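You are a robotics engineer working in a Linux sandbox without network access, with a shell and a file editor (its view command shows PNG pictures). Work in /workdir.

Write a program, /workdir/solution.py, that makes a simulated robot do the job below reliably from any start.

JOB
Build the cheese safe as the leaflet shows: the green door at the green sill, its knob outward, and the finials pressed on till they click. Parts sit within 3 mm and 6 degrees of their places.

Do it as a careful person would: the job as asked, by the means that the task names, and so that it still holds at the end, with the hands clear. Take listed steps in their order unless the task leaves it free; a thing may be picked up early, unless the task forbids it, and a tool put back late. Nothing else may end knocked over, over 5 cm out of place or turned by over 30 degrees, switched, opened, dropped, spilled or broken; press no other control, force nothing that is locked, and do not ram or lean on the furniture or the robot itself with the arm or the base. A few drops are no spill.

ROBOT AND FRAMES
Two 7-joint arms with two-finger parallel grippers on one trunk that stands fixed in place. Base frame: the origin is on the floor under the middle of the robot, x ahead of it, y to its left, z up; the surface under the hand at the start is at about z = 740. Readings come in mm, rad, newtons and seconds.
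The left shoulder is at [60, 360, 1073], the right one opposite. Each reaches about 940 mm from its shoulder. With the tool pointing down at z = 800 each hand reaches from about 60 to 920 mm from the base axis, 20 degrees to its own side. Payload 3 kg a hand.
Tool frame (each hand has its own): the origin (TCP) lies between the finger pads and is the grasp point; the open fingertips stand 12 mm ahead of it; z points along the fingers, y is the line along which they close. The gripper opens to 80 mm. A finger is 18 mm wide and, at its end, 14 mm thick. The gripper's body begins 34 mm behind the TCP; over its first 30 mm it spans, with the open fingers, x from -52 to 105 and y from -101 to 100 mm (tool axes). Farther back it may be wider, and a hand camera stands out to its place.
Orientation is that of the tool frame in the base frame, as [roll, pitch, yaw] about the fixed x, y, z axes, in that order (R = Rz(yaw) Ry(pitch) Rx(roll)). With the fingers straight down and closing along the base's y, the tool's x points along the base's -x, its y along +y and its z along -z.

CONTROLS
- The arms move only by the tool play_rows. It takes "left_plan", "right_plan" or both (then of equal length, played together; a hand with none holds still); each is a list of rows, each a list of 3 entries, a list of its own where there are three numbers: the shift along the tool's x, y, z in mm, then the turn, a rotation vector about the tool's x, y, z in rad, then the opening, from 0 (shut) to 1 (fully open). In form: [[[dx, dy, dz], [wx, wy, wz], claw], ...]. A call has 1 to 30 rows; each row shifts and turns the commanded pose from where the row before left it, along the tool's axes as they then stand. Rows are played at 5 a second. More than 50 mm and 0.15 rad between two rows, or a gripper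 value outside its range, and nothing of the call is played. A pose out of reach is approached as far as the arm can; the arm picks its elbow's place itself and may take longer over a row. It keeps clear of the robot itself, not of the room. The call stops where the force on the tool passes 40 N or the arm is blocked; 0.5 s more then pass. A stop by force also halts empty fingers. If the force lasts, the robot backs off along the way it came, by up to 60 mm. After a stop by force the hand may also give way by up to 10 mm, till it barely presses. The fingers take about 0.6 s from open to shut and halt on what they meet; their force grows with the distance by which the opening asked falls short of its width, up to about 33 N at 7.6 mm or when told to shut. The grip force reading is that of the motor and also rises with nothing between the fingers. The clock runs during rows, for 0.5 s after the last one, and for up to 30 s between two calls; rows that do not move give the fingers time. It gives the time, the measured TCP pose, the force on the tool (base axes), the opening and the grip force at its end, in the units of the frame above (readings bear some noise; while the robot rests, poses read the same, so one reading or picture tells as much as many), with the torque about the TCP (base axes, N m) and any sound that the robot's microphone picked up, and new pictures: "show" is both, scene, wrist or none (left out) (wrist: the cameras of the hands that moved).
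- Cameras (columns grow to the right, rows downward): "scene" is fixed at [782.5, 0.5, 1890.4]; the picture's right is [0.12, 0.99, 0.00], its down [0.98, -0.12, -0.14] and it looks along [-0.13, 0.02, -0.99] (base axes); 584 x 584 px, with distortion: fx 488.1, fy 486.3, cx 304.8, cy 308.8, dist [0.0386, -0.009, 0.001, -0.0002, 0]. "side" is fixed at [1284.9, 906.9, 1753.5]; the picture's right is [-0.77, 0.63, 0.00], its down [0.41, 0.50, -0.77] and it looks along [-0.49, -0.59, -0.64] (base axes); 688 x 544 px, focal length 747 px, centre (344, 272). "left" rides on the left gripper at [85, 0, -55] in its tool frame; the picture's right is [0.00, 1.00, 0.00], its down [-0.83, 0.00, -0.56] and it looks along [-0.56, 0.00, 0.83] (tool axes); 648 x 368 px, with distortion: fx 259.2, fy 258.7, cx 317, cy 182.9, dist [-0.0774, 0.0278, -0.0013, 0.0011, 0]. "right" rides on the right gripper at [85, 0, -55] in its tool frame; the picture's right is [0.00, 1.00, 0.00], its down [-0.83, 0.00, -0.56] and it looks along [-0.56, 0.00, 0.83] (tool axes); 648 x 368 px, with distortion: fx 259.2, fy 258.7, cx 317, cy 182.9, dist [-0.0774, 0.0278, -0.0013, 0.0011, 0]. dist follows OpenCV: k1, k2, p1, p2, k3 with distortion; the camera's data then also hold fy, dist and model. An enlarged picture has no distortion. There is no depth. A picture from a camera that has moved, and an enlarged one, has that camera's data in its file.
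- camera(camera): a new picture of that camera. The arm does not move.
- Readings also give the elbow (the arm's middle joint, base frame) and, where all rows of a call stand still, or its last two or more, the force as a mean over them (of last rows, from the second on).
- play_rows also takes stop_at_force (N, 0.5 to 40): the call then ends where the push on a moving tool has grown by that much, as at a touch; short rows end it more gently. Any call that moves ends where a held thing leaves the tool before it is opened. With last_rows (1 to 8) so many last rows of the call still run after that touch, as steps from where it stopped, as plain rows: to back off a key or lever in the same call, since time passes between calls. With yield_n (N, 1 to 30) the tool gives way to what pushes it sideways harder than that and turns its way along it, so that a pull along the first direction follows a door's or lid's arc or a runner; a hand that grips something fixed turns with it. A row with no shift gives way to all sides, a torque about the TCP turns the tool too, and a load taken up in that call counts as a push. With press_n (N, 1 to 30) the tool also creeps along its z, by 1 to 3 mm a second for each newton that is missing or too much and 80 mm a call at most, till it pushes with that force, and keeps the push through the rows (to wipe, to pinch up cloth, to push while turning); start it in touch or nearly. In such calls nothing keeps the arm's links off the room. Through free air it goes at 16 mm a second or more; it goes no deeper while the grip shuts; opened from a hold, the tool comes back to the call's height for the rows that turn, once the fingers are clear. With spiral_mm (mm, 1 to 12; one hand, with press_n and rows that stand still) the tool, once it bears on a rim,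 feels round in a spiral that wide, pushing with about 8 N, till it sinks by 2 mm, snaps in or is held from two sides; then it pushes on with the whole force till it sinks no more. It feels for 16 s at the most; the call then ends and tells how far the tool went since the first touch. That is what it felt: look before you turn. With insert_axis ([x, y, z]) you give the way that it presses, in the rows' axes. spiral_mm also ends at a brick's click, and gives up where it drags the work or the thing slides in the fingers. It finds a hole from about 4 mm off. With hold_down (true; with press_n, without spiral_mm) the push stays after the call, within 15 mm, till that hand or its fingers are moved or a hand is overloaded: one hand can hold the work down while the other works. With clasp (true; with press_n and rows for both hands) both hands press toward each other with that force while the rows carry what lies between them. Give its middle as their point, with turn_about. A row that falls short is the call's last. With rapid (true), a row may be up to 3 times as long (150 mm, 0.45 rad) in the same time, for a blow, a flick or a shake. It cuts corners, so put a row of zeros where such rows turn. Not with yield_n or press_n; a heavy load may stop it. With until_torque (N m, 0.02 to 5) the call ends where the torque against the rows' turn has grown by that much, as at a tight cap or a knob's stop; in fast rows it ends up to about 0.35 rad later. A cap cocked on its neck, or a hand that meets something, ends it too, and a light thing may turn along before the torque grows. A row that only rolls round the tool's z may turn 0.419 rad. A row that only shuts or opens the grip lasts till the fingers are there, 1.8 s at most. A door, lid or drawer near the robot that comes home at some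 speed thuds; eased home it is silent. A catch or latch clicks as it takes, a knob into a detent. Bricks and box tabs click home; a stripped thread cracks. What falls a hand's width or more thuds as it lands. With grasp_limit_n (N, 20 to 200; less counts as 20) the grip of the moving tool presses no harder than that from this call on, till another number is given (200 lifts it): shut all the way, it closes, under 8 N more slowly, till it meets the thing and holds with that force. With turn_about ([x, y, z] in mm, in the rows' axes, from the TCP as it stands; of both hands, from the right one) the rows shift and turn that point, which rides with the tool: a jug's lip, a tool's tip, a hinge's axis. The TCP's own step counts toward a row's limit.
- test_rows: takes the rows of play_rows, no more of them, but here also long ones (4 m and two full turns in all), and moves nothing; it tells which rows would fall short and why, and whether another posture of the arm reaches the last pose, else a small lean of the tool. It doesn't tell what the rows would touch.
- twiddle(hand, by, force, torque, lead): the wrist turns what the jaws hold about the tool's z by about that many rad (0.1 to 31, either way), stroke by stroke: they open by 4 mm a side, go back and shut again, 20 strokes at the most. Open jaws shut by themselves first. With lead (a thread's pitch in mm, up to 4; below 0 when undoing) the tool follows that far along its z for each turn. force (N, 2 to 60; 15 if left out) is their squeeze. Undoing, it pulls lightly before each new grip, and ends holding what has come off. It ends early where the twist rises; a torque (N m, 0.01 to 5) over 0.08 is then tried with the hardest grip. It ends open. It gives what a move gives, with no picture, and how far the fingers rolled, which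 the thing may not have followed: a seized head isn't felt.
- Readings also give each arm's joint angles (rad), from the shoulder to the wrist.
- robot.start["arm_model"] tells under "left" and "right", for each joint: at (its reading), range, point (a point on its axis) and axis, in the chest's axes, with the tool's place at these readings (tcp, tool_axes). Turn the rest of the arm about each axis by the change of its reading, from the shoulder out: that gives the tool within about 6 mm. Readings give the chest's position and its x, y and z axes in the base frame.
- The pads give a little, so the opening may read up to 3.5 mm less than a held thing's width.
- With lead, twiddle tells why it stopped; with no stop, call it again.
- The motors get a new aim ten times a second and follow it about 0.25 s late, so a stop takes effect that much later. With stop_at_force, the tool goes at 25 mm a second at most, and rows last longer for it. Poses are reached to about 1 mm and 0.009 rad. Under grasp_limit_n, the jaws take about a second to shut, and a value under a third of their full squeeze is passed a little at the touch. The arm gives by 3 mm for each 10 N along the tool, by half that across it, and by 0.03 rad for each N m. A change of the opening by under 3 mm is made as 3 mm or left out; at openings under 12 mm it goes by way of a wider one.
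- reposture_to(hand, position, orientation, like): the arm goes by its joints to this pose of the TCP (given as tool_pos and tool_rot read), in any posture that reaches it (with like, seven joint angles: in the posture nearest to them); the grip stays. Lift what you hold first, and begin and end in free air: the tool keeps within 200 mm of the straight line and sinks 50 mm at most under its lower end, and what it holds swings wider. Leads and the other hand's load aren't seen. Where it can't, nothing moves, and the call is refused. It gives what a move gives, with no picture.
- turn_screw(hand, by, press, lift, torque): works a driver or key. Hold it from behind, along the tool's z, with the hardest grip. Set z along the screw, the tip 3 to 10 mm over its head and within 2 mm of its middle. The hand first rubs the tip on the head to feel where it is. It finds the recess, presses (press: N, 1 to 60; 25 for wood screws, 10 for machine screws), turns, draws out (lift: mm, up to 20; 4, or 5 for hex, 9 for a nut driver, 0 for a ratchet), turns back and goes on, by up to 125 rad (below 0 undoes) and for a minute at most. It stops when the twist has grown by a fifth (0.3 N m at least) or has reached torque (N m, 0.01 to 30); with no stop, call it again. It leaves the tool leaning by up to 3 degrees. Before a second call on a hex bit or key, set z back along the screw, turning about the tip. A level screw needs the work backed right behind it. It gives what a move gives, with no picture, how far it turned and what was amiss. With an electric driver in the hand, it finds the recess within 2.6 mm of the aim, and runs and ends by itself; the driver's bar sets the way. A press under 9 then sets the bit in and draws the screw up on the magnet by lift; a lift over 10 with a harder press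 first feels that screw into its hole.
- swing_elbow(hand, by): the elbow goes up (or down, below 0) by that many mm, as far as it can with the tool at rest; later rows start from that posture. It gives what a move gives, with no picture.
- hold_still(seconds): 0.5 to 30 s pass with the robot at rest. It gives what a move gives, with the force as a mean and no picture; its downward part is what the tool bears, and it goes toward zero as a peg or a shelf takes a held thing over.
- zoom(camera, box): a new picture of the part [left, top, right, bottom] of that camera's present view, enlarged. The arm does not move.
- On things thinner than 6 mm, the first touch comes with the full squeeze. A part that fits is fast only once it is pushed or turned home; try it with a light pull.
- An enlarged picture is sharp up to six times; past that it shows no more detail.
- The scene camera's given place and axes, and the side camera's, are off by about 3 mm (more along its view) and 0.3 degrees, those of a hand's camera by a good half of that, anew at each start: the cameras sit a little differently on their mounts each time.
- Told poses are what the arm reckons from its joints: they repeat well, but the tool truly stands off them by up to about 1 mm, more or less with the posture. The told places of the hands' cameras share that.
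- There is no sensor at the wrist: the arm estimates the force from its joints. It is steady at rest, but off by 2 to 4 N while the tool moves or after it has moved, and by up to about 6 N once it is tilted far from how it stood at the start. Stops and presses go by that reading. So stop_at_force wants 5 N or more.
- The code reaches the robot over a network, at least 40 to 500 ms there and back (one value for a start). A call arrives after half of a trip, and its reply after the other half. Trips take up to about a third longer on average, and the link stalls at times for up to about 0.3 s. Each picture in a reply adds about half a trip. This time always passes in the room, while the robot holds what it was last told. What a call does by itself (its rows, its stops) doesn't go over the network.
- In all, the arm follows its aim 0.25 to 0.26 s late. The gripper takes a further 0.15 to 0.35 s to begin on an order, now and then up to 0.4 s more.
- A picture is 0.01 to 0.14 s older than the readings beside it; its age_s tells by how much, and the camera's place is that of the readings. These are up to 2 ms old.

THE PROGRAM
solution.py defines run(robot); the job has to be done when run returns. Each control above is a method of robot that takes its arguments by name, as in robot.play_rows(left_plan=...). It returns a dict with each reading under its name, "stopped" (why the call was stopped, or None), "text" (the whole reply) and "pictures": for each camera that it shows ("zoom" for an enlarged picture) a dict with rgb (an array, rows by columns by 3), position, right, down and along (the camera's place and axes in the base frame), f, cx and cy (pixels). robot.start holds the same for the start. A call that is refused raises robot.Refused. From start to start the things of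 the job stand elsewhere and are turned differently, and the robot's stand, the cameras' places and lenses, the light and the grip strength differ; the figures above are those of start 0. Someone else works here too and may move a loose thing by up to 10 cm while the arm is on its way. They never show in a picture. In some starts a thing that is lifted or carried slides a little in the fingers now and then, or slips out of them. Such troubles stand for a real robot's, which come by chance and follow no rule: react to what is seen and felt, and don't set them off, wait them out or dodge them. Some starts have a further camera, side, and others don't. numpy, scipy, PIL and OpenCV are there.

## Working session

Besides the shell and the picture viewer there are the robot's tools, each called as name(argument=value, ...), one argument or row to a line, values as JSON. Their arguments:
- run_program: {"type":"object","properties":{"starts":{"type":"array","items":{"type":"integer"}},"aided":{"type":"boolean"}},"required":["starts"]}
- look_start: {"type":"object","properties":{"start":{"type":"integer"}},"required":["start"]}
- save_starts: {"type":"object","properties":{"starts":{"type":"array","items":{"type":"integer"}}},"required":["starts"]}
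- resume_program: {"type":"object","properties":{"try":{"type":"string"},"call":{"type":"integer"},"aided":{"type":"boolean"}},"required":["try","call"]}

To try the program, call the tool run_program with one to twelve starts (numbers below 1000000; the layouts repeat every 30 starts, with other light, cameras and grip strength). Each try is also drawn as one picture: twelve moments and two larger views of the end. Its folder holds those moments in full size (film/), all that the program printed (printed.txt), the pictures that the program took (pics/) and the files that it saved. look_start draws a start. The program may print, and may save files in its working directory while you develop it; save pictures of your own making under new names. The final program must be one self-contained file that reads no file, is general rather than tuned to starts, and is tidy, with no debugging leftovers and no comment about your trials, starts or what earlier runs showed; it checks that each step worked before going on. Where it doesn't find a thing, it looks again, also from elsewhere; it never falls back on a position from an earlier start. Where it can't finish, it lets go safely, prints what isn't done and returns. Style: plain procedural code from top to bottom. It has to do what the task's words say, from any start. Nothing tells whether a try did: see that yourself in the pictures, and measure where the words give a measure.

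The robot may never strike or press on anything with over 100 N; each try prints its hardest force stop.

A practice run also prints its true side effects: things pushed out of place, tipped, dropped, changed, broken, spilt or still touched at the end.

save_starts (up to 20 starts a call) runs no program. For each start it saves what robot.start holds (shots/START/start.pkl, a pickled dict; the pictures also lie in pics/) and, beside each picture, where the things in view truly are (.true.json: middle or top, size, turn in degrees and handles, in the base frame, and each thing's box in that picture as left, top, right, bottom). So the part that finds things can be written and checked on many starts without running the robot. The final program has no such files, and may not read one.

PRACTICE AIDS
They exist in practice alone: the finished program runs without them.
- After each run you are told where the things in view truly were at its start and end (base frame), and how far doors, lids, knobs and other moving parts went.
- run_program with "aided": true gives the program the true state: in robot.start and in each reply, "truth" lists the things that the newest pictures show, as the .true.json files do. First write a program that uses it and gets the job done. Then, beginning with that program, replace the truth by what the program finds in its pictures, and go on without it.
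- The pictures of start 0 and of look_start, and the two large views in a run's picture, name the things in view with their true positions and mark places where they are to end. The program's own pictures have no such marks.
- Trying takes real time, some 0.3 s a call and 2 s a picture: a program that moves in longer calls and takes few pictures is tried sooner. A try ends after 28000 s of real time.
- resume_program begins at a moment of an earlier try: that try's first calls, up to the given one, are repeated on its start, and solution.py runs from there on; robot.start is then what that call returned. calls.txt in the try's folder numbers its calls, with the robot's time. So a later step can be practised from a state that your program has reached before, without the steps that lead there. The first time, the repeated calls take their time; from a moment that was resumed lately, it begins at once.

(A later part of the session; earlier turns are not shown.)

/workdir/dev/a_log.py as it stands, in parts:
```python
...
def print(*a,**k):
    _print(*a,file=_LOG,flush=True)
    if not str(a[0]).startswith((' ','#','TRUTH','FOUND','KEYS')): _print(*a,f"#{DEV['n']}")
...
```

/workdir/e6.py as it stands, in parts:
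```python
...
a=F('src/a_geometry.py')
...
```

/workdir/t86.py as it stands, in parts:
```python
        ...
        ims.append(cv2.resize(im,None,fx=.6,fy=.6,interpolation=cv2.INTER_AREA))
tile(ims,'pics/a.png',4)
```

run_program(
  starts=[42,43,44,45,46,47,48,49,50,51,52,53],
  aided=false,
)

```text
start 42: the program ran to its end; ended at 1050 s after 467 calls; force stops 0; side effects: none; picture: runs/044_start42/film.png
truly, at the start (base frame, mm): cheese safe floor middle [557.0, -118.0, 752.0], turned 82.0 degrees; grooved post middle [675.0, -295.0, 844.0], turned 90.0 degrees; grooved post middle [605.0, -295.0, 844.0], turned 180.0 degrees; grooved post middle [535.0, -295.0, 844.0], turned 90.0 degrees; grooved post middle [465.0, -295.0, 844.0], turned 0.0 degrees; gauze door middle [681.0, -435.0, 821.0], turned 90.0 degrees; gauze panel middle [605.0, -435.0, 821.0], turned 90.0 degrees; gauze panel middle [535.0, -435.0, 821.0], turned 90.0 degrees; gauze panel middle [465.0, -435.0, 821.0], turned 90.0 degrees; cheese safe roof middle [536.0, 145.0, 789.0], turned 92.0 degrees; wooden finial middle [687.0, 60.0, 768.0], turned 92.0 degrees; wooden finial middle [685.0, 120.0, 768.0], turned 92.0 degrees; wooden finial middle [683.0, 180.0, 768.0], turned 92.0 degrees; wooden finial middle [672.0, 252.0, 764.0], turned -162.0 degrees; roof board middle [566.0, 146.0, 751.0], turned 92.0 degrees; leaflet middle [300.0, 215.0, 873.0], turned 90.0 degrees
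truly, at the end (base frame, mm): cheese safe floor middle [557.0, -118.0, 752.0], turned 82.0 degrees; grooved post middle [647.0, -50.0, 842.0], turned 172.0 degrees; grooved post middle [625.0, -208.0, 842.0], turned 82.0 degrees; grooved post middle [488.0, -28.0, 842.0], turned -97.0 degrees; grooved post middle [466.0, -187.0, 842.0], turned -8.0 degrees; gauze door middle [642.0, -129.0, 833.0], turned 82.0 degrees; gauze panel middle [545.0, -198.0, 833.0], turned 172.0 degrees; gauze panel middle [568.0, -39.0, 833.0], turned 172.0 degrees; gauze panel middle [477.0, -107.0, 833.0], turned 82.0 degrees; cheese safe roof middle [557.0, -119.0, 932.0], turned 82.0 degrees; wooden finial middle [466.0, -187.0, 933.0], turned 102.0 degrees; wooden finial middle [647.0, -50.0, 933.0], turned 84.0 degrees; wooden finial middle [488.0, -28.0, 933.0], turned 84.0 degrees; wooden finial middle [625.0, -208.0, 933.0], turned 90.0 degrees; checked napkin middle [352.0, -534.0, 765.0], its own corners [[330.0, -532.0, 752.0], [331.0, -419.0, 744.0], [350.0, -647.0, 772.0], [317.0, -595.0, 740.0]], 19% lying open
The cheese safe is built.

start 43: the program ran to its end; ended at 912 s after 490 calls; force stops 0; side effects: none; picture: runs/044_start43/film.png
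truly, at the start (base frame, mm): cheese safe floor middle [675.0, -110.0, 752.0], turned 102.0 degrees; grooved post middle [675.0, -295.0, 844.0], turned 90.0 degrees; grooved post middle [605.0, -295.0, 844.0], turned 180.0 degrees; grooved post middle [535.0, -295.0, 844.0], turned 90.0 degrees; grooved post middle [465.0, -295.0, 844.0], turned 0.0 degrees; gauze door middle [681.0, -435.0, 821.0], turned 90.0 degrees; gauze panel middle [605.0, -435.0, 821.0], turned 90.0 degrees; gauze panel middle [535.0, -435.0, 821.0], turned 90.0 degrees; gauze panel middle [465.0, -435.0, 821.0], turned 90.0 degrees; cheese safe roof middle [540.0, 155.0, 789.0], turned 90.0 degrees; wooden finial middle [688.0, 65.0, 768.0], turned 90.0 degrees; wooden finial middle [688.0, 125.0, 768.0], turned 90.0 degrees; wooden finial middle [689.0, 217.0, 764.0], turned -145.0 degrees; wooden finial middle [686.0, 262.0, 764.0], turned -105.0 degrees; panel board middle [570.0, -395.0, 754.0], turned 90.0 degrees; roof board middle [570.0, 155.0, 751.0], turned 90.0 degrees
truly, at the end (base frame, mm): cheese safe floor middle [615.0, -121.0, 752.0], turned 96.0 degrees; grooved post middle [703.0, -194.0, 842.0], turned 96.0 degrees; grooved post middle [687.0, -34.0, 842.0], turned -174.0 degrees; grooved post middle [543.0, -209.0, 842.0], turned 6.0 degrees; grooved post middle [527.0, -49.0, 842.0], turned -86.0 degrees; gauze door middle [701.0, -113.0, 833.0], turned 96.0 degrees; gauze panel middle [535.0, -130.0, 833.0], turned 96.0 degrees; gauze panel middle [624.0, -201.0, 833.0], turned 6.0 degrees; gauze panel middle [607.0, -42.0, 833.0], turned 6.0 degrees; cheese safe roof middle [615.0, -121.0, 932.0], turned 95.0 degrees; wooden finial middle [687.0, -34.0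, 933.0], turned 95.0 degrees; wooden finial middle [543.0, -209.0, 933.0], turned 95.0 degrees; wooden finial middle [527.0, -49.0, 933.0], turned 118.0 degrees; wooden finial middle [703.0, -194.0, 933.0], turned 117.0 degrees; checked napkin middle [352.0, -534.0, 765.0], its own corners [[330.0, -532.0, 752.0], [331.0, -419.0, 744.0], [350.0, -647.0, 772.0], [317.0, -595.0, 740.0]], 19% lying open
The cheese safe is built.

start 44: the program ran to its end; ended at 1127 s after 516 calls; force stops 0; side effects: none; picture: runs/044_start44/film.png
truly, at the start (base frame, mm): cheese safe floor middle [581.0, 33.0, 752.0], turned 101.0 degrees; grooved post middle [675.0, -145.0, 844.0], turned 90.0 degrees; grooved post middle [605.0, -145.0, 844.0], turned 180.0 degrees; grooved post middle [535.0, -145.0, 844.0], turned 90.0 degrees; grooved post middle [465.0, -145.0, 844.0], turned 0.0 degrees; gauze door middle [681.0, -285.0, 821.0], turned 90.0 degrees; gauze panel middle [605.0, -285.0, 821.0], turned 90.0 degrees; gauze panel middle [535.0, -285.0, 821.0], turned 90.0 degrees; gauze panel middle [465.0, -285.0, 821.0], turned 90.0 degrees; cheese safe roof middle [540.0, 305.0, 789.0], turned 90.0 degrees; wooden finial middle [699.0, 192.0, 764.0], turned 23.0 degrees; wooden finial middle [688.0, 275.0, 768.0], turned 90.0 degrees; wooden finial middle [688.0, 335.0, 768.0], turned 90.0 degrees; wooden finial middle [688.0, 395.0, 768.0], turned 90.0 degrees; panel board middle [570.0, -245.0, 754.0], turned 90.0 degrees; roof board middle [570.0, 305.0, 751.0], turned 90.0 degrees
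truly, at the end (base frame, mm): cheese safe floor middle [581.0, 33.0, 752.0], turned 101.0 degrees; grooved post middle [675.0, -30.0, 842.0], turned 101.0 degrees; grooved post middle [487.0, 96.0, 842.0], turned -79.0 degrees; grooved post middle [517.0, -61.0, 842.0], turned 11.0 degrees; grooved post middle [645.0, 127.0, 842.0], turned -168.0 degrees; gauze door middle [666.0, 50.0, 833.0], turned 101.0 degrees; gauze panel middle [596.0, -45.0, 833.0], turned 11.0 degrees; gauze panel middle [502.0, 18.0, 833.0], turned 101.0 degrees; gauze panel middle [566.0, 112.0, 833.0], turned 11.0 degrees; cheese safe roof middle [582.0, 33.0, 932.0], turned 101.0 degrees; wooden finial middle [487.0, 96.0, 933.0], turned -146.0 degrees; wooden finial middle [645.0, 127.0, 933.0], turned 102.0 degrees; wooden finial middle [517.0, -61.0, 933.0], turned 103.0 degrees; wooden finial middle [675.0, -30.0, 933.0], turned 102.0 degrees; copper jam pan middle [370.0, -860.0, 905.0], turned 90.0 degrees; leaflet middle [302.0, 372.0, 873.0], turned 91.0 degrees
Taking stock again: the finial 3 is not where it was
Taking stock again: there is no way to take the next part
Taking stock again: there is no way to take the next part
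The cheese safe is built.

start 45: the program ran to its end; ended at 1334 s after 651 calls; force stops 0; side effects: none; picture: runs/044_start45/film.png
truly, at the start (base frame, mm): cheese safe floor middle [545.0, -34.0, 752.0], turned 89.0 degrees; grooved post middle [675.0, -195.0, 844.0], turned 90.0 degrees; grooved post middle [605.0, -195.0, 844.0], turned 180.0 degrees; grooved post middle [535.0, -195.0, 844.0], turned 90.0 degrees; grooved post middle [465.0, -195.0, 844.0], turned 0.0 degrees; gauze door middle [681.0, -335.0, 821.0], turned 90.0 degrees; gauze panel middle [605.0, -335.0, 821.0], turned 90.0 degrees; gauze panel middle [535.0, -335.0, 821.0], turned 90.0 degrees; gauze panel middle [465.0, -335.0, 821.0], turned 90.0 degrees; cheese safe roof middle [540.0, 255.0, 789.0], turned 90.0 degrees; wooden finial middle [679.0, 130.0, 764.0], turned -146.0 degrees; wooden finial middle [688.0, 225.0, 768.0], turned 90.0 degrees; wooden finial middle [689.0, 279.0, 764.0], turned 16.0 degrees; wooden finial middle [688.0, 345.0, 768.0], turned 90.0 degrees; panel board middle [570.0, -295.0, 754.0], turned 90.0 degrees; roof board middle [570.0, 255.0, 751.0], turned 90.0 degrees
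truly, at the end (base frame, mm): cheese safe floor middle [545.0, -34.0, 752.0], turned 89.0 degrees; grooved post middle [466.0, 47.0, 842.0], turned -91.0 degrees; grooved post middle [623.0, -116.0, 842.0], turned 89.0 degrees; grooved post middle [626.0, 45.0, 842.0], turned 179.0 degrees; grooved post middle [463.0, -113.0, 842.0], turned -1.0 degrees; gauze door middle [631.0, -35.0, 833.0], turned 89.0 degrees; gauze panel middle [546.0, 46.0, 833.0], turned 179.0 degrees; gauze panel middle [543.0, -115.0, 833.0], turned 179.0 degrees; gauze panel middle [465.0, -33.0, 833.0], turned 89.0 degrees; cheese safe roof middle [545.0, -35.0, 932.0], turned 89.0 degrees; wooden finial middle [466.0, 47.0, 933.0], turned -145.0 degrees; wooden finial middle [463.0, -113.0, 933.0], turned 89.0 degrees; wooden finial middle [624.0, -116.0, 933.0], turned 108.0 degrees; wooden finial middle [626.0, 45.0, 933.0], turned 89.0 degrees; copper jam pan middle [370.0, -910.0, 905.0], turned 90.0 degrees; checked napkin middle [352.0, -434.0, 765.0], its own corners [[330.0, -432.0, 752.0], [331.0, -319.0, 744.0], [350.0, -547.0, 772.0], [317.0, -495.0, 740.0]], 19% lying open
Taking stock again: the finial 1 is not where it was
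Taking stock again: the finial 3 slipped out of the fingers
Taking stock again: there is no way to take the next part
Taking stock again: there is no way to take the next part
Taking stock again: there is no way to take the next part
The cheese safe is built.

start 46: the program ran to its end; ended at 1355 s after 615 calls; force stops 0; side effects: none; picture: runs/044_start46/film.png
truly, at the start (base frame, mm): cheese safe floor middle [705.0, -62.0, 752.0], turned 98.0 degrees; grooved post middle [775.0, -245.0, 844.0], turned 90.0 degrees; grooved post middle [705.0, -245.0, 844.0], turned 180.0 degrees; grooved post middle [635.0, -245.0, 844.0], turned 90.0 degrees; grooved post middle [565.0, -245.0, 844.0], turned 0.0 degrees; gauze door middle [781.0, -385.0, 821.0], turned 90.0 degrees; gauze panel middle [705.0, -385.0, 821.0], turned 90.0 degrees; gauze panel middle [635.0, -385.0, 821.0], turned 90.0 degrees; gauze panel middle [565.0, -385.0, 821.0], turned 90.0 degrees; cheese safe roof middle [640.0, 205.0, 789.0], turned 90.0 degrees; wooden finial middle [788.0, 115.0, 768.0], turned 90.0 degrees; wooden finial middle [788.0, 175.0, 768.0], turned 90.0 degrees; wooden finial middle [788.0, 235.0, 768.0], turned 90.0 degrees; wooden finial middle [789.0, 311.0, 764.0], turned -11.0 degrees; leaflet middle [405.0, 226.0, 873.0], turned 89.0 degrees; roof board middle [670.0, 205.0, 751.0], turned 90.0 degrees
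truly, at the end (base frame, mm): cheese safe floor middle [639.0, -68.0, 752.0], turned 91.0 degrees; grooved post middle [558.0, 11.0, 842.0], turned -88.0 degrees; grooved post middle [720.0, -146.0, 842.0], turned 91.0 degrees; grooved post middle [718.0, 14.0, 842.0], turned -179.0 degrees; grooved post middle [560.0, -149.0, 842.0], turned 1.0 degrees; gauze door middle [725.0, -65.0, 833.0], turned 91.0 degrees; gauze panel middle [638.0, 13.0, 833.0], turned 1.0 degrees; gauze panel middle [641.0, -147.0, 833.0], turned 1.0 degrees; gauze panel middle [560.0, -69.0, 833.0], turned 91.0 degrees; cheese safe roof middle [640.0, -68.0, 932.0], turned 91.0 degrees; wooden finial middle [718.0, 14.0, 933.0], turned 91.0 degrees; wooden finial middle [558.0, 11.0, 933.0], turned 91.0 degrees; wooden finial middle [560.0, -149.0, 933.0], turned 90.0 degrees; wooden finial middle [670.0, 51.0, 752.0], turned -87.0 degrees; checked napkin middle [452.0, -484.0, 765.0], its own corners [[430.0, -482.0, 752.0], [431.0, -369.0, 744.0], [450.0, -597.0, 772.0], [417.0, -545.0, 740.0]], 19% lying open; copper jam pan middle [470.0, -960.0, 905.0], turned 90.0 degrees
Taking stock again: the post 1 slipped out of the fingers
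Taking stock again: the finial 1 slipped out of the fingers
Taking stock again: there is no way to take the next part
Taking stock again: there is no way to take the next part
Taking stock again: there is no way to take the next part
Taking stock again: there is no way to take the next part
Taking stock again: there is no way to take the next part
Taking stock again: there is no way to take the next part
Taking stock again: there is no way to take the next part
Taking stock again: there is no way to take the next part
Not done: the finial 1 is not in place; not every finial has clicked

start 47: the program ran to its end; ended at 1789 s after 902 calls; force stops 0; side effects: none; picture: runs/044_start47/film.png
truly, at the start (base frame, mm): cheese safe floor middle [638.0, -10.0, 752.0], turned 0.0 degrees; grooved post middle [725.0, -195.0, 844.0], turned 90.0 degrees; grooved post middle [655.0, -195.0, 844.0], turned 180.0 degrees; grooved post middle [585.0, -195.0, 844.0], turned 90.0 degrees; grooved post middle [515.0, -195.0, 844.0], turned 0.0 degrees; gauze door middle [731.0, -335.0, 821.0], turned 90.0 degrees; gauze panel middle [655.0, -335.0, 821.0], turned 90.0 degrees; gauze panel middle [585.0, -335.0, 821.0], turned 90.0 degrees; gauze panel middle [515.0, -335.0, 821.0], turned 90.0 degrees; cheese safe roof middle [590.0, 255.0, 789.0], turned 90.0 degrees; wooden finial middle [731.0, 159.0, 764.0], turned 49.0 degrees; wooden finial middle [738.0, 225.0, 768.0], turned 90.0 degrees; wooden finial middle [726.0, 293.0, 764.0], turned -151.0 degrees; wooden finial middle [738.0, 345.0, 768.0], turned 90.0 degrees; leaflet middle [346.0, 322.0, 873.0], turned 89.0 degrees; panel board middle [620.0, -295.0, 754.0], turned 90.0 degrees
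truly, at the end (base frame, mm): cheese safe floor middle [601.0, -19.0, 752.0], turned 0.0 degrees; grooved post middle [682.0, 61.0, 842.0], turned 180.0 degrees; grooved post middle [681.0, -99.0, 842.0], turned 90.0 degrees; grooved post middle [521.0, 62.0, 842.0], turned -91.0 degrees; grooved post middle [521.0, -98.0, 842.0], turned 2.0 degrees; gauze door middle [601.0, -104.0, 833.0], turned -1.0 degrees; gauze panel middle [521.0, -17.0, 833.0], turned 90.0 degrees; gauze panel middle [602.0, 61.0, 833.0], turned -1.0 degrees; gauze panel middle [682.0, -19.0, 833.0], turned 90.0 degrees; cheese safe roof middle [601.0, -18.0, 932.0], turned 90.0 degrees; wooden finial middle [681.0, -99.0, 933.0], turned 106.0 degrees; wooden finial middle [682.0, 61.0, 933.0], turned 90.0 degrees; wooden finial middle [521.0, 62.0, 933.0], turned 104.0 degrees; wooden finial middle [521.0, -98.0, 933.0], turned 89.0 degrees; copper jam pan middle [420.0, -910.0, 905.0], turned 90.0 degrees; checked napkin middle [402.0, -434.0, 765.0], its own corners [[380.0, -432.0, 752.0], [381.0, -319.0, 744.0], [400.0, -547.0, 772.0], [367.0, -495.0, 740.0]], 19% lying open
Taking stock again: the post 3 would not go in
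Taking stock again: the panel 1 does not sit in its place
The cheese safe is built.

start 48: the program ran to its end; ended at 1362 s after 642 calls; force stops 0; side effects: none; picture: runs/044_start48/film.png
truly, at the start (base frame, mm): cheese safe floor middle [702.0, 80.0, 752.0], turned -87.0 degrees; grooved post middle [725.0, -95.0, 844.0], turned 90.0 degrees; grooved post middle [655.0, -95.0, 844.0], turned 180.0 degrees; grooved post middle [585.0, -95.0, 844.0], turned 90.0 degrees; grooved post middle [515.0, -95.0, 844.0], turned 0.0 degrees; gauze door middle [731.0, -235.0, 821.0], turned 90.0 degrees; gauze panel middle [655.0, -235.0, 821.0], turned 90.0 degrees; gauze panel middle [585.0, -235.0, 821.0], turned 90.0 degrees; gauze panel middle [515.0, -235.0, 821.0], turned 90.0 degrees; cheese safe roof middle [588.0, 358.0, 789.0], turned 90.0 degrees; wooden finial middle [742.0, 205.0, 752.0], turned -97.0 degrees; wooden finial middle [729.0, 291.0, 764.0], turned 172.0 degrees; wooden finial middle [736.0, 388.0, 768.0], turned 90.0 degrees; wooden finial middle [736.0, 448.0, 768.0], turned 90.0 degrees; leaflet middle [350.0, 415.0, 873.0], turned 90.0 degrees; panel board middle [620.0, -195.0, 754.0], turned 90.0 degrees
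truly, at the end (base frame, mm): cheese safe floor middle [603.0, 82.0, 752.0], turned -89.0 degrees; grooved post middle [685.0, 5.0, 842.0], turned 91.0 degrees; grooved post middle [521.0, 160.0, 842.0], turned -89.0 degrees; grooved post middle [681.0, 164.0, 842.0], turned -178.0 degrees; grooved post middle [525.0, 0.0, 842.0], turned 1.0 degrees; gauze door middle [518.0, 80.0, 833.0], turned -89.0 degrees; gauze panel middle [601.0, 162.0, 833.0], turned 1.0 degrees; gauze panel middle [605.0, 3.0, 833.0], turned 2.0 degrees; gauze panel middle [684.0, 84.0, 833.0], turned -89.0 degrees; cheese safe roof middle [604.0, 82.0, 932.0], turned 91.0 degrees; wooden finial middle [525.0, 0.0, 933.0], turned 75.0 degrees; wooden finial middle [521.0, 160.0, 933.0], turned 108.0 degrees; wooden finial middle [681.0, 165.0, 933.0], turned 92.0 degrees; wooden finial middle [685.0, 5.0, 933.0], turned 92.0 degrees; copper jam pan middle [420.0, -810.0, 905.0], turned 90.0 degrees; leaflet middle [350.0, 415.0, 873.0], turned 90.0 degrees
Taking stock again: the panel 1 has swung in the fingers
Taking stock again: the finial 1 is not where it was
The cheese safe is built.

start 49: the program ran to its end; ended at 893 s after 480 calls; force stops 0; side effects: none; picture: runs/044_start49/film.png
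truly, at the start (base frame, mm): cheese safe floor middle [580.0, 39.0, 752.0], turned 82.0 degrees; grooved post middle [725.0, -145.0, 844.0], turned 90.0 degrees; grooved post middle [655.0, -145.0, 844.0], turned 180.0 degrees; grooved post middle [585.0, -145.0, 844.0], turned 90.0 degrees; grooved post middle [515.0, -145.0, 844.0], turned 0.0 degrees; gauze door middle [731.0, -285.0, 821.0], turned 90.0 degrees; gauze panel middle [655.0, -285.0, 821.0], turned 90.0 degrees; gauze panel middle [585.0, -285.0, 821.0], turned 90.0 degrees; gauze panel middle [515.0, -285.0, 821.0], turned 90.0 degrees; cheese safe roof middle [590.0, 305.0, 789.0], turned 90.0 degrees; wooden finial middle [738.0, 215.0, 768.0], turned 90.0 degrees; wooden finial middle [726.0, 271.0, 764.0], turned 3.0 degrees; wooden finial middle [738.0, 335.0, 768.0], turned 90.0 degrees; wooden finial middle [738.0, 395.0, 768.0], turned 90.0 degrees; leaflet middle [345.0, 344.0, 873.0], turned 91.0 degrees; copper jam pan middle [420.0, -860.0, 905.0], turned 90.0 degrees
truly, at the end (base frame, mm): cheese safe floor middle [580.0, 39.0, 752.0], turned 82.0 degrees; grooved post middle [511.0, 129.0, 842.0], turned -98.0 degrees; grooved post middle [648.0, -51.0, 842.0], turned 81.0 degrees; grooved post middle [670.0, 108.0, 842.0], turned 172.0 degrees; grooved post middle [490.0, -29.0, 842.0], turned -10.0 degrees; gauze door middle [664.0, 28.0, 833.0], turned 82.0 degrees; gauze panel middle [501.0, 50.0, 833.0], turned 82.0 degrees; gauze panel middle [569.0, -40.0, 833.0], turned 172.0 degrees; gauze panel middle [591.0, 119.0, 833.0], turned 172.0 degrees; cheese safe roof middle [580.0, 39.0, 932.0], turned 82.0 degrees; wooden finial middle [670.0, 108.0, 933.0], turned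 83.0 degrees; wooden finial middle [489.0, -29.0, 933.0], turned 90.0 degrees; wooden finial middle [511.0, 129.0, 933.0], turned 83.0 degrees; wooden finial middle [648.0, -51.0, 933.0], turned 82.0 degrees; copper jam pan middle [420.0, -860.0, 905.0], turned 90.0 degrees; leaflet middle [345.0, 344.0, 873.0], turned 91.0 degrees
The cheese safe is built.

start 50: the program ran to its end; ended at 884 s after 478 calls; force stops 0; side effects: none; picture: runs/044_start50/film.png
truly, at the start (base frame, mm): cheese safe floor middle [696.0, 31.0, 752.0], turned 11.0 degrees; grooved post middle [725.0, -145.0, 844.0], turned 90.0 degrees; grooved post middle [655.0, -145.0, 844.0], turned 180.0 degrees; grooved post middle [585.0, -145.0, 844.0], turned 90.0 degrees; grooved post middle [515.0, -145.0, 844.0], turned 0.0 degrees; gauze door middle [731.0, -285.0, 821.0], turned 90.0 degrees; gauze panel middle [655.0, -285.0, 821.0], turned 90.0 degrees; gauze panel middle [585.0, -285.0, 821.0], turned 90.0 degrees; gauze panel middle [515.0, -285.0, 821.0], turned 90.0 degrees; cheese safe roof middle [595.0, 303.0, 789.0], turned 93.0 degrees; wooden finial middle [747.0, 221.0, 768.0], turned 93.0 degrees; wooden finial middle [744.0, 300.0, 764.0], turned 24.0 degrees; wooden finial middle [741.0, 341.0, 768.0], turned 93.0 degrees; wooden finial middle [738.0, 401.0, 768.0], turned 93.0 degrees; copper jam pan middle [420.0, -860.0, 905.0], turned 90.0 degrees; leaflet middle [352.0, 357.0, 873.0], turned 89.0 degrees
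truly, at the end (base frame, mm): cheese safe floor middle [607.0, 33.0, 752.0], turned 9.0 degrees; grooved post middle [698.0, -35.0, 842.0], turned 99.0 degrees; grooved post middle [516.0, 100.0, 842.0], turned -81.0 degrees; grooved post middle [540.0, -59.0, 842.0], turned 7.0 degrees; grooved post middle [674.0, 124.0, 842.0], turned -171.0 degrees; gauze door middle [619.0, -52.0, 833.0], turned 9.0 degrees; gauze panel middle [595.0, 112.0, 833.0], turned 8.0 degrees; gauze panel middle [528.0, 21.0, 833.0], turned 99.0 degrees; gauze panel middle [686.0, 44.0, 833.0], turned 98.0 degrees; cheese safe roof middle [607.0, 33.0, 931.0], turned 99.0 degrees; wooden finial middle [674.0, 124.0, 933.0], turned 102.0 degrees; wooden finial middle [540.0, -59.0, 933.0], turned 122.0 degrees; wooden finial middle [516.0, 100.0, 933.0], turned 102.0 degrees; wooden finial middle [698.0, -35.0, 933.0], turned 105.0 degrees; copper jam pan middle [420.0, -860.0, 905.0], turned 90.0 degrees; leaflet middle [352.0, 357.0, 873.0], turned 89.0 degrees
Taking stock again: the finial 4 is not where it was
The cheese safe is built.

start 51: the program ran to its end; ended at 1077 s after 490 calls; force stops 0; side effects: none; picture: runs/044_start51/film.png
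truly, at the start (base frame, mm): cheese safe floor middle [646.0, -110.0, 752.0], turned 97.0 degrees; grooved post middle [775.0, -295.0, 844.0], turned 90.0 degrees; grooved post middle [705.0, -295.0, 844.0], turned 180.0 degrees; grooved post middle [635.0, -295.0, 844.0], turned 90.0 degrees; grooved post middle [565.0, -295.0, 844.0], turned 0.0 degrees; gauze door middle [781.0, -435.0, 821.0], turned 90.0 degrees; gauze panel middle [705.0, -435.0, 821.0], turned 90.0 degrees; gauze panel middle [635.0, -435.0, 821.0], turned 90.0 degrees; gauze panel middle [565.0, -435.0, 821.0], turned 90.0 degrees; cheese safe roof middle [646.0, 150.0, 789.0], turned 91.0 degrees; wooden finial middle [777.0, 82.0, 764.0], turned -29.0 degrees; wooden finial middle [794.0, 123.0, 768.0], turned 91.0 degrees; wooden finial middle [785.0, 174.0, 764.0], turned 62.0 degrees; wooden finial middle [792.0, 243.0, 768.0], turned 91.0 degrees; blue t-shirt middle [398.0, -146.0, 772.0], its own corners (two of the hem, then the upper outer ends) [[319.0, -150.0, 741.0], [391.0, -142.0, 741.0], [447.0, -244.0, 741.0], [343.0, -69.0, 741.0]], the middle of its top edge [482.0, -168.0, 745.0], 20% lying open; checked napkin middle [452.0, -534.0, 765.0], its own corners [[430.0, -532.0, 752.0], [431.0, -419.0, 744.0], [450.0, -647.0, 772.0], [417.0, -595.0, 740.0]], 19% lying open
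truly, at the end (base frame, mm): cheese safe floor middle [646.0, -110.0, 752.0], turned 97.0 degrees; grooved post middle [735.0, -180.0, 842.0], turned 98.0 degrees; grooved post middle [556.0, -41.0, 842.0], turned -82.0 degrees; grooved post middle [716.0, -21.0, 842.0], turned -173.0 degrees; grooved post middle [577.0, -200.0, 842.0], turned 8.0 degrees; gauze door middle [731.0, -100.0, 833.0], turned 97.0 degrees; gauze panel middle [656.0, -190.0, 833.0], turned 7.0 degrees; gauze panel middle [567.0, -121.0, 833.0], turned 97.0 degrees; gauze panel middle [636.0, -31.0, 833.0], turned 7.0 degrees; cheese safe roof middle [647.0, -111.0, 932.0], turned 97.0 degrees; wooden finial middle [577.0, -200.0, 933.0], turned 120.0 degrees; wooden finial middle [716.0, -21.0, 933.0], turned 98.0 degrees; wooden finial middle [735.0, -180.0, 933.0], turned 120.0 degrees; wooden finial middle [556.0, -41.0, 933.0], turned 98.0 degrees; checked napkin middle [452.0, -534.0, 765.0], its own corners [[430.0, -532.0, 752.0], [431.0, -419.0, 744.0], [450.0, -647.0, 772.0], [417.0, -595.0, 740.0]], 19% lying open
The cheese safe is built.

start 52: the program ran to its end; ended at 1059 s after 503 calls; force stops 0; side effects: none; picture: runs/044_start52/film.png
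truly, at the start (base frame, mm): cheese safe floor middle [663.0, 35.0, 752.0], turned 104.0 degrees; grooved post middle [725.0, -145.0, 844.0], turned 90.0 degrees; grooved post middle [655.0, -145.0, 844.0], turned 180.0 degrees; grooved post middle [585.0, -145.0, 844.0], turned 90.0 degrees; grooved post middle [515.0, -145.0, 844.0], turned 0.0 degrees; gauze door middle [731.0, -285.0, 821.0], turned 90.0 degrees; gauze panel middle [655.0, -285.0, 821.0], turned 90.0 degrees; gauze panel middle [585.0, -285.0, 821.0], turned 90.0 degrees; gauze panel middle [515.0, -285.0, 821.0], turned 90.0 degrees; cheese safe roof middle [590.0, 305.0, 789.0], turned 90.0 degrees; wooden finial middle [738.0, 215.0, 768.0], turned 90.0 degrees; wooden finial middle [738.0, 275.0, 768.0], turned 90.0 degrees; wooden finial middle [748.0, 355.0, 764.0], turned 22.0 degrees; wooden finial middle [738.0, 395.0, 768.0], turned 90.0 degrees; leaflet middle [351.0, 350.0, 873.0], turned 89.0 degrees; roof board middle [620.0, 305.0, 751.0], turned 90.0 degrees
truly, at the end (base frame, mm): cheese safe floor middle [608.0, 36.0, 752.0], turned 96.0 degrees; grooved post middle [697.0, -35.0, 842.0], turned 96.0 degrees; grooved post middle [519.0, 107.0, 842.0], turned -84.0 degrees; grooved post middle [678.0, 125.0, 842.0], turned -173.0 degrees; grooved post middle [537.0, -53.0, 842.0], turned 6.0 degrees; gauze door middle [693.0, 45.0, 833.0], turned 97.0 degrees; gauze panel middle [529.0, 28.0, 833.0], turned 96.0 degrees; gauze panel middle [618.0, -43.0, 833.0], turned 7.0 degrees; gauze panel middle [599.0, 116.0, 833.0], turned 6.0 degrees; cheese safe roof middle [608.0, 36.0, 932.0], turned 96.0 degrees; wooden finial middle [697.0, -35.0, 933.0], turned 108.0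 degrees; wooden finial middle [679.0, 125.0, 933.0], turned 97.0 degrees; wooden finial middle [537.0, -53.0, 933.0], turned 118.0 degrees; wooden finial middle [519.0, 107.0, 933.0], turned 96.0 degrees; copper jam pan middle [420.0, -860.0, 905.0], turned 90.0 degrees; leaflet middle [351.0, 350.0, 873.0], turned 89.0 degrees
Taking stock again: the finial 1 is not where it was
The cheese safe is built.

start 53: the program ran to its end; ended at 1174 s after 524 calls; force stops 0; side effects: none; picture: runs/044_start53/film.png
truly, at the start (base frame, mm): cheese safe floor middle [730.0, 93.0, 752.0], turned -82.0 degrees; grooved post middle [775.0, -95.0, 844.0], turned 90.0 degrees; grooved post middle [705.0, -95.0, 844.0], turned 180.0 degrees; grooved post middle [635.0, -95.0, 844.0], turned 90.0 degrees; grooved post middle [565.0, -95.0, 844.0], turned 0.0 degrees; gauze door middle [781.0, -235.0, 821.0], turned 90.0 degrees; gauze panel middle [705.0, -235.0, 821.0], turned 90.0 degrees; gauze panel middle [635.0, -235.0, 821.0], turned 90.0 degrees; gauze panel middle [565.0, -235.0, 821.0], turned 90.0 degrees; cheese safe roof middle [640.0, 355.0, 789.0], turned 90.0 degrees; wooden finial middle [788.0, 265.0, 768.0], turned 90.0 degrees; wooden finial middle [776.0, 330.0, 764.0], turned 65.0 degrees; wooden finial middle [788.0, 385.0, 768.0], turned 90.0 degrees; wooden finial middle [781.0, 467.0, 764.0], turned -11.0 degrees; leaflet middle [393.0, 429.0, 873.0], turned 90.0 degrees; blue t-shirt middle [398.0, 54.0, 772.0], its own corners (two of the hem, then the upper outer ends) [[319.0, 50.0, 741.0], [391.0, 58.0, 741.0], [447.0, -44.0, 741.0], [343.0, 131.0, 741.0]], the middle of its top edge [482.0, 32.0, 745.0],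 20% lying open
truly, at the end (base frame, mm): cheese safe floor middle [638.0, 80.0, 752.0], turned -88.0 degrees; grooved post middle [721.0, 3.0, 842.0], turned 91.0 degrees; grooved post middle [556.0, 158.0, 842.0], turned -88.0 degrees; grooved post middle [716.0, 162.0, 842.0], turned -178.0 degrees; grooved post middle [560.0, -2.0, 842.0], turned 2.0 degrees; gauze door middle [552.0, 79.0, 833.0], turned -88.0 degrees; gauze panel middle [637.0, 161.0, 833.0], turned 1.0 degrees; gauze panel middle [640.0, 1.0, 833.0], turned 1.0 degrees; gauze panel middle [719.0, 82.0, 833.0], turned 92.0 degrees; cheese safe roof middle [639.0, 80.0, 932.0], turned 92.0 degrees; wooden finial middle [716.0, 162.0, 933.0], turned 62.0 degrees; wooden finial middle [560.0, -2.0, 933.0], turned 109.0 degrees; wooden finial middle [556.0, 158.0, 933.0], turned 92.0 degrees; wooden finial middle [721.0, 3.0, 933.0], turned 108.0 degrees; copper jam pan middle [470.0, -810.0, 905.0], turned 90.0 degrees; leaflet middle [393.0, 429.0, 873.0], turned 90.0 degrees
Taking stock again: the finial 1 is not where it was
The cheese safe is built.
```

```bash
cd /workdir; cp solution.py solution_run044.py; cp -r src src_v13; ls runs/044_start46 runs/044_start46/film; ls runs/044_start46/pics | tail -8; python3 - <<'E'
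import cv2,glob,numpy as np
ims=[]
for s in range(42,54):
    im=cv2.imread(f'runs/044_start{s}/film.png'); print(im.shape,end=' ')
    ims.append(cv2.putText(cv2.resize(im[600:,120:520],(480,480)),str(s),(8,30),0,1,(0,255,255),2))
cv2.imwrite('pics/a.png',np.vstack([np.hstack(ims[k:k+4]) for k in (0,4,8)]))
E
```

```text
runs/044_start46:
calls.txt
film
film.png
pics
printed.txt
solution.py

runs/044_start46/film:
00_0s.png
01_56s.png
02_97s.png
03_153s.png
04_224s.png
05_362s.png
06_510s.png
07_742s.png
08_876s.png
09_1017s.png
10_1166s.png
11_1355s.png
661_scene.json
661_scene.png
662_side.json
662_side.png
664_zoom.json
664_zoom.png
666_zoom.json
666_zoom.png
(1000, 1280, 3) (1000, 1280, 3) (1000, 1280, 3) (1000, 1280, 3) (1000, 1280, 3) (1000, 1280, 3) (1000, 1280, 3) (1000, 1280, 3) (1000, 1280, 3) (1000, 1280, 3) (1000, 1280, 3) (1000, 1280, 3) 
```

View /workdir/runs/044_start46/film.png

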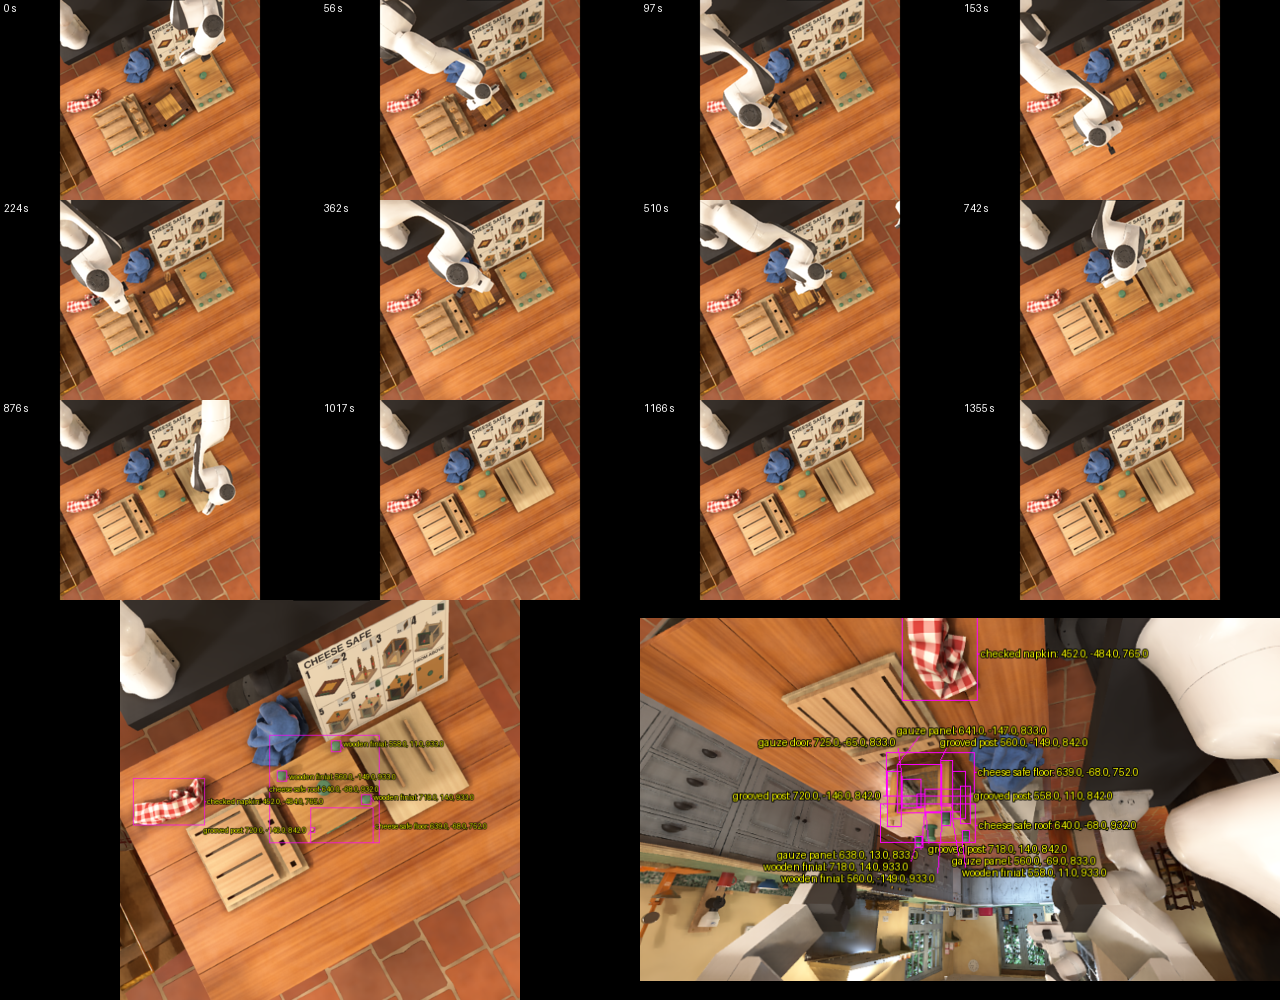

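```bash
cd /workdir; cat mcf.py mcf2.py; sed -n 53,70p lib.py
```

```text
from mc import *
import mc
def slanted(poses,d,slant):
    return backed(poses@shift(0,0,-min(d,slant)),max(d-slant,0))
def free(poses,opening,ob,slant,own):
    ok=np.arange(len(poses))
    for d in (0,15,35,60,90,130,180):
        if d>90+slant or not len(ok): break
        P=slanted(poses[ok],d,slant)
        ok=ok[gaps(P,PALM,ob)>3]
        if not len(ok): break
        P=slanted(poses[ok],d,slant)
        ok=ok[gaps(P,finger_boxes(opening),ob)>0.5]
    return ok
def sample_finial(i):
    rng=np.random.default_rng(i); load_scene(SC[i%len(SC)]); F=THINGS['floor']['pose']
    for n in named('finial','post'): del THINGS[n]
    for kind in SEATS:
        for k,(n,seat) in enumerate(zip([p for p in PARTS if p.startswith(kind)],SEATS[kind])):
            if kind!='finial' or k<2: add_thing(n,F@seat,'floor'); THINGS[n]['seat']=k
    ob=obstacles_but(); B=THINGS['board']['pose']
    for _ in range(999):
        a=carry(B,(118,rng.uniform(-90,90),0)); b=carry(F,(*CORNERS[rng.integers(4)],0))
        c=a+(b-a)*np.clip(rng.uniform(-.2,1.4),0,1)+rng.normal(size=3)*70; c[2]=800; th=rng.uniform(0,360)
        c[2]=top_under(c)+12
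        P=shift(*c)@turn('z',th)@turn('y',90)@shift(*-FINIAL_MIDDLE)
        if c[2]<790 and gaps(P[None],FINIAL['bulk'],ob)[0]>0.5 and c[0]>430: break
    add_thing('finial 4',P); return 'finial 4'
def test(name):
    rng=np.random.default_rng(0); n=6000; pose=THINGS[name]['pose']; ob=obstacles_but(name); c=carry(pose,FINIAL_MIDDLE)
    P=np.tile(np.eye(4),(n,1,1)); A=np.c_[rng.uniform(0,360,n),rng.uniform(-65,65,n),rng.uniform(-30,30,n)]
    P[:,:3,:3]=Rotation.from_euler('ZYX',A,degrees=True).as_matrix()@DOWN[:3,:3]; P[:,:3,3]=c+UP*rng.uniform(4,10,n)[:,None]; out=[]
    for slant in (0,70):
        good=rng.permutation(free(P,46,ob,slant,None))[:400]; ok=np.zeros(len(good),bool)
        for hand in HANDS if len(good) else ():
            post,cs=postures_for(STATE['arm'][hand],P[good]); f=np.isfinite(cs)
            if f.any(): cs[f]+=np.where(link_gaps(STATE['arm'][hand],post[f],ob)>10,0,np.inf)
            ok|=np.isfinite(cs).any(1)
        out.append(f"[{len(good)}>{ok.sum()},{(np.abs(A[good[ok],2])<8).sum()}]")
    return ''.join(out)
if __name__=='__main__':
  for i in map(int,sys.argv[1:]):
    name=sample_finial(i); STATE['setbacks']=3
    p=next(plans_to_ledge(name),None) or next(plans_aside(name),None)
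    if p is None: print(i,'NONE',carry(inverse(THINGS['floor']['pose'])@THINGS[name]['pose'],FINIAL_MIDDLE).round().tolist(),THINGS[name]['pose'][:2,3].round().tolist(),test(name),flush=True)
from mcf import *
for i in map(int,sys.argv[1:]):
    name=sample_finial(i); STATE['setbacks']=3; t=time.time()
    p=next(plans_to_ledge(name),None) or next(plans_aside(name),None)
    print(i,'NONE' if p is None else sp(p)+f" slant {p['slant']}",f'{time.time()-t:.0f}s',flush=True)
def load_scene(k):
    T,arm=L(f'/workdir/clouds/scene{k}.pkl'); THINGS.clear(); THINGS.update(T); STATE.update(arm=arm,dice=np.random.default_rng(0),setbacks=0)
```

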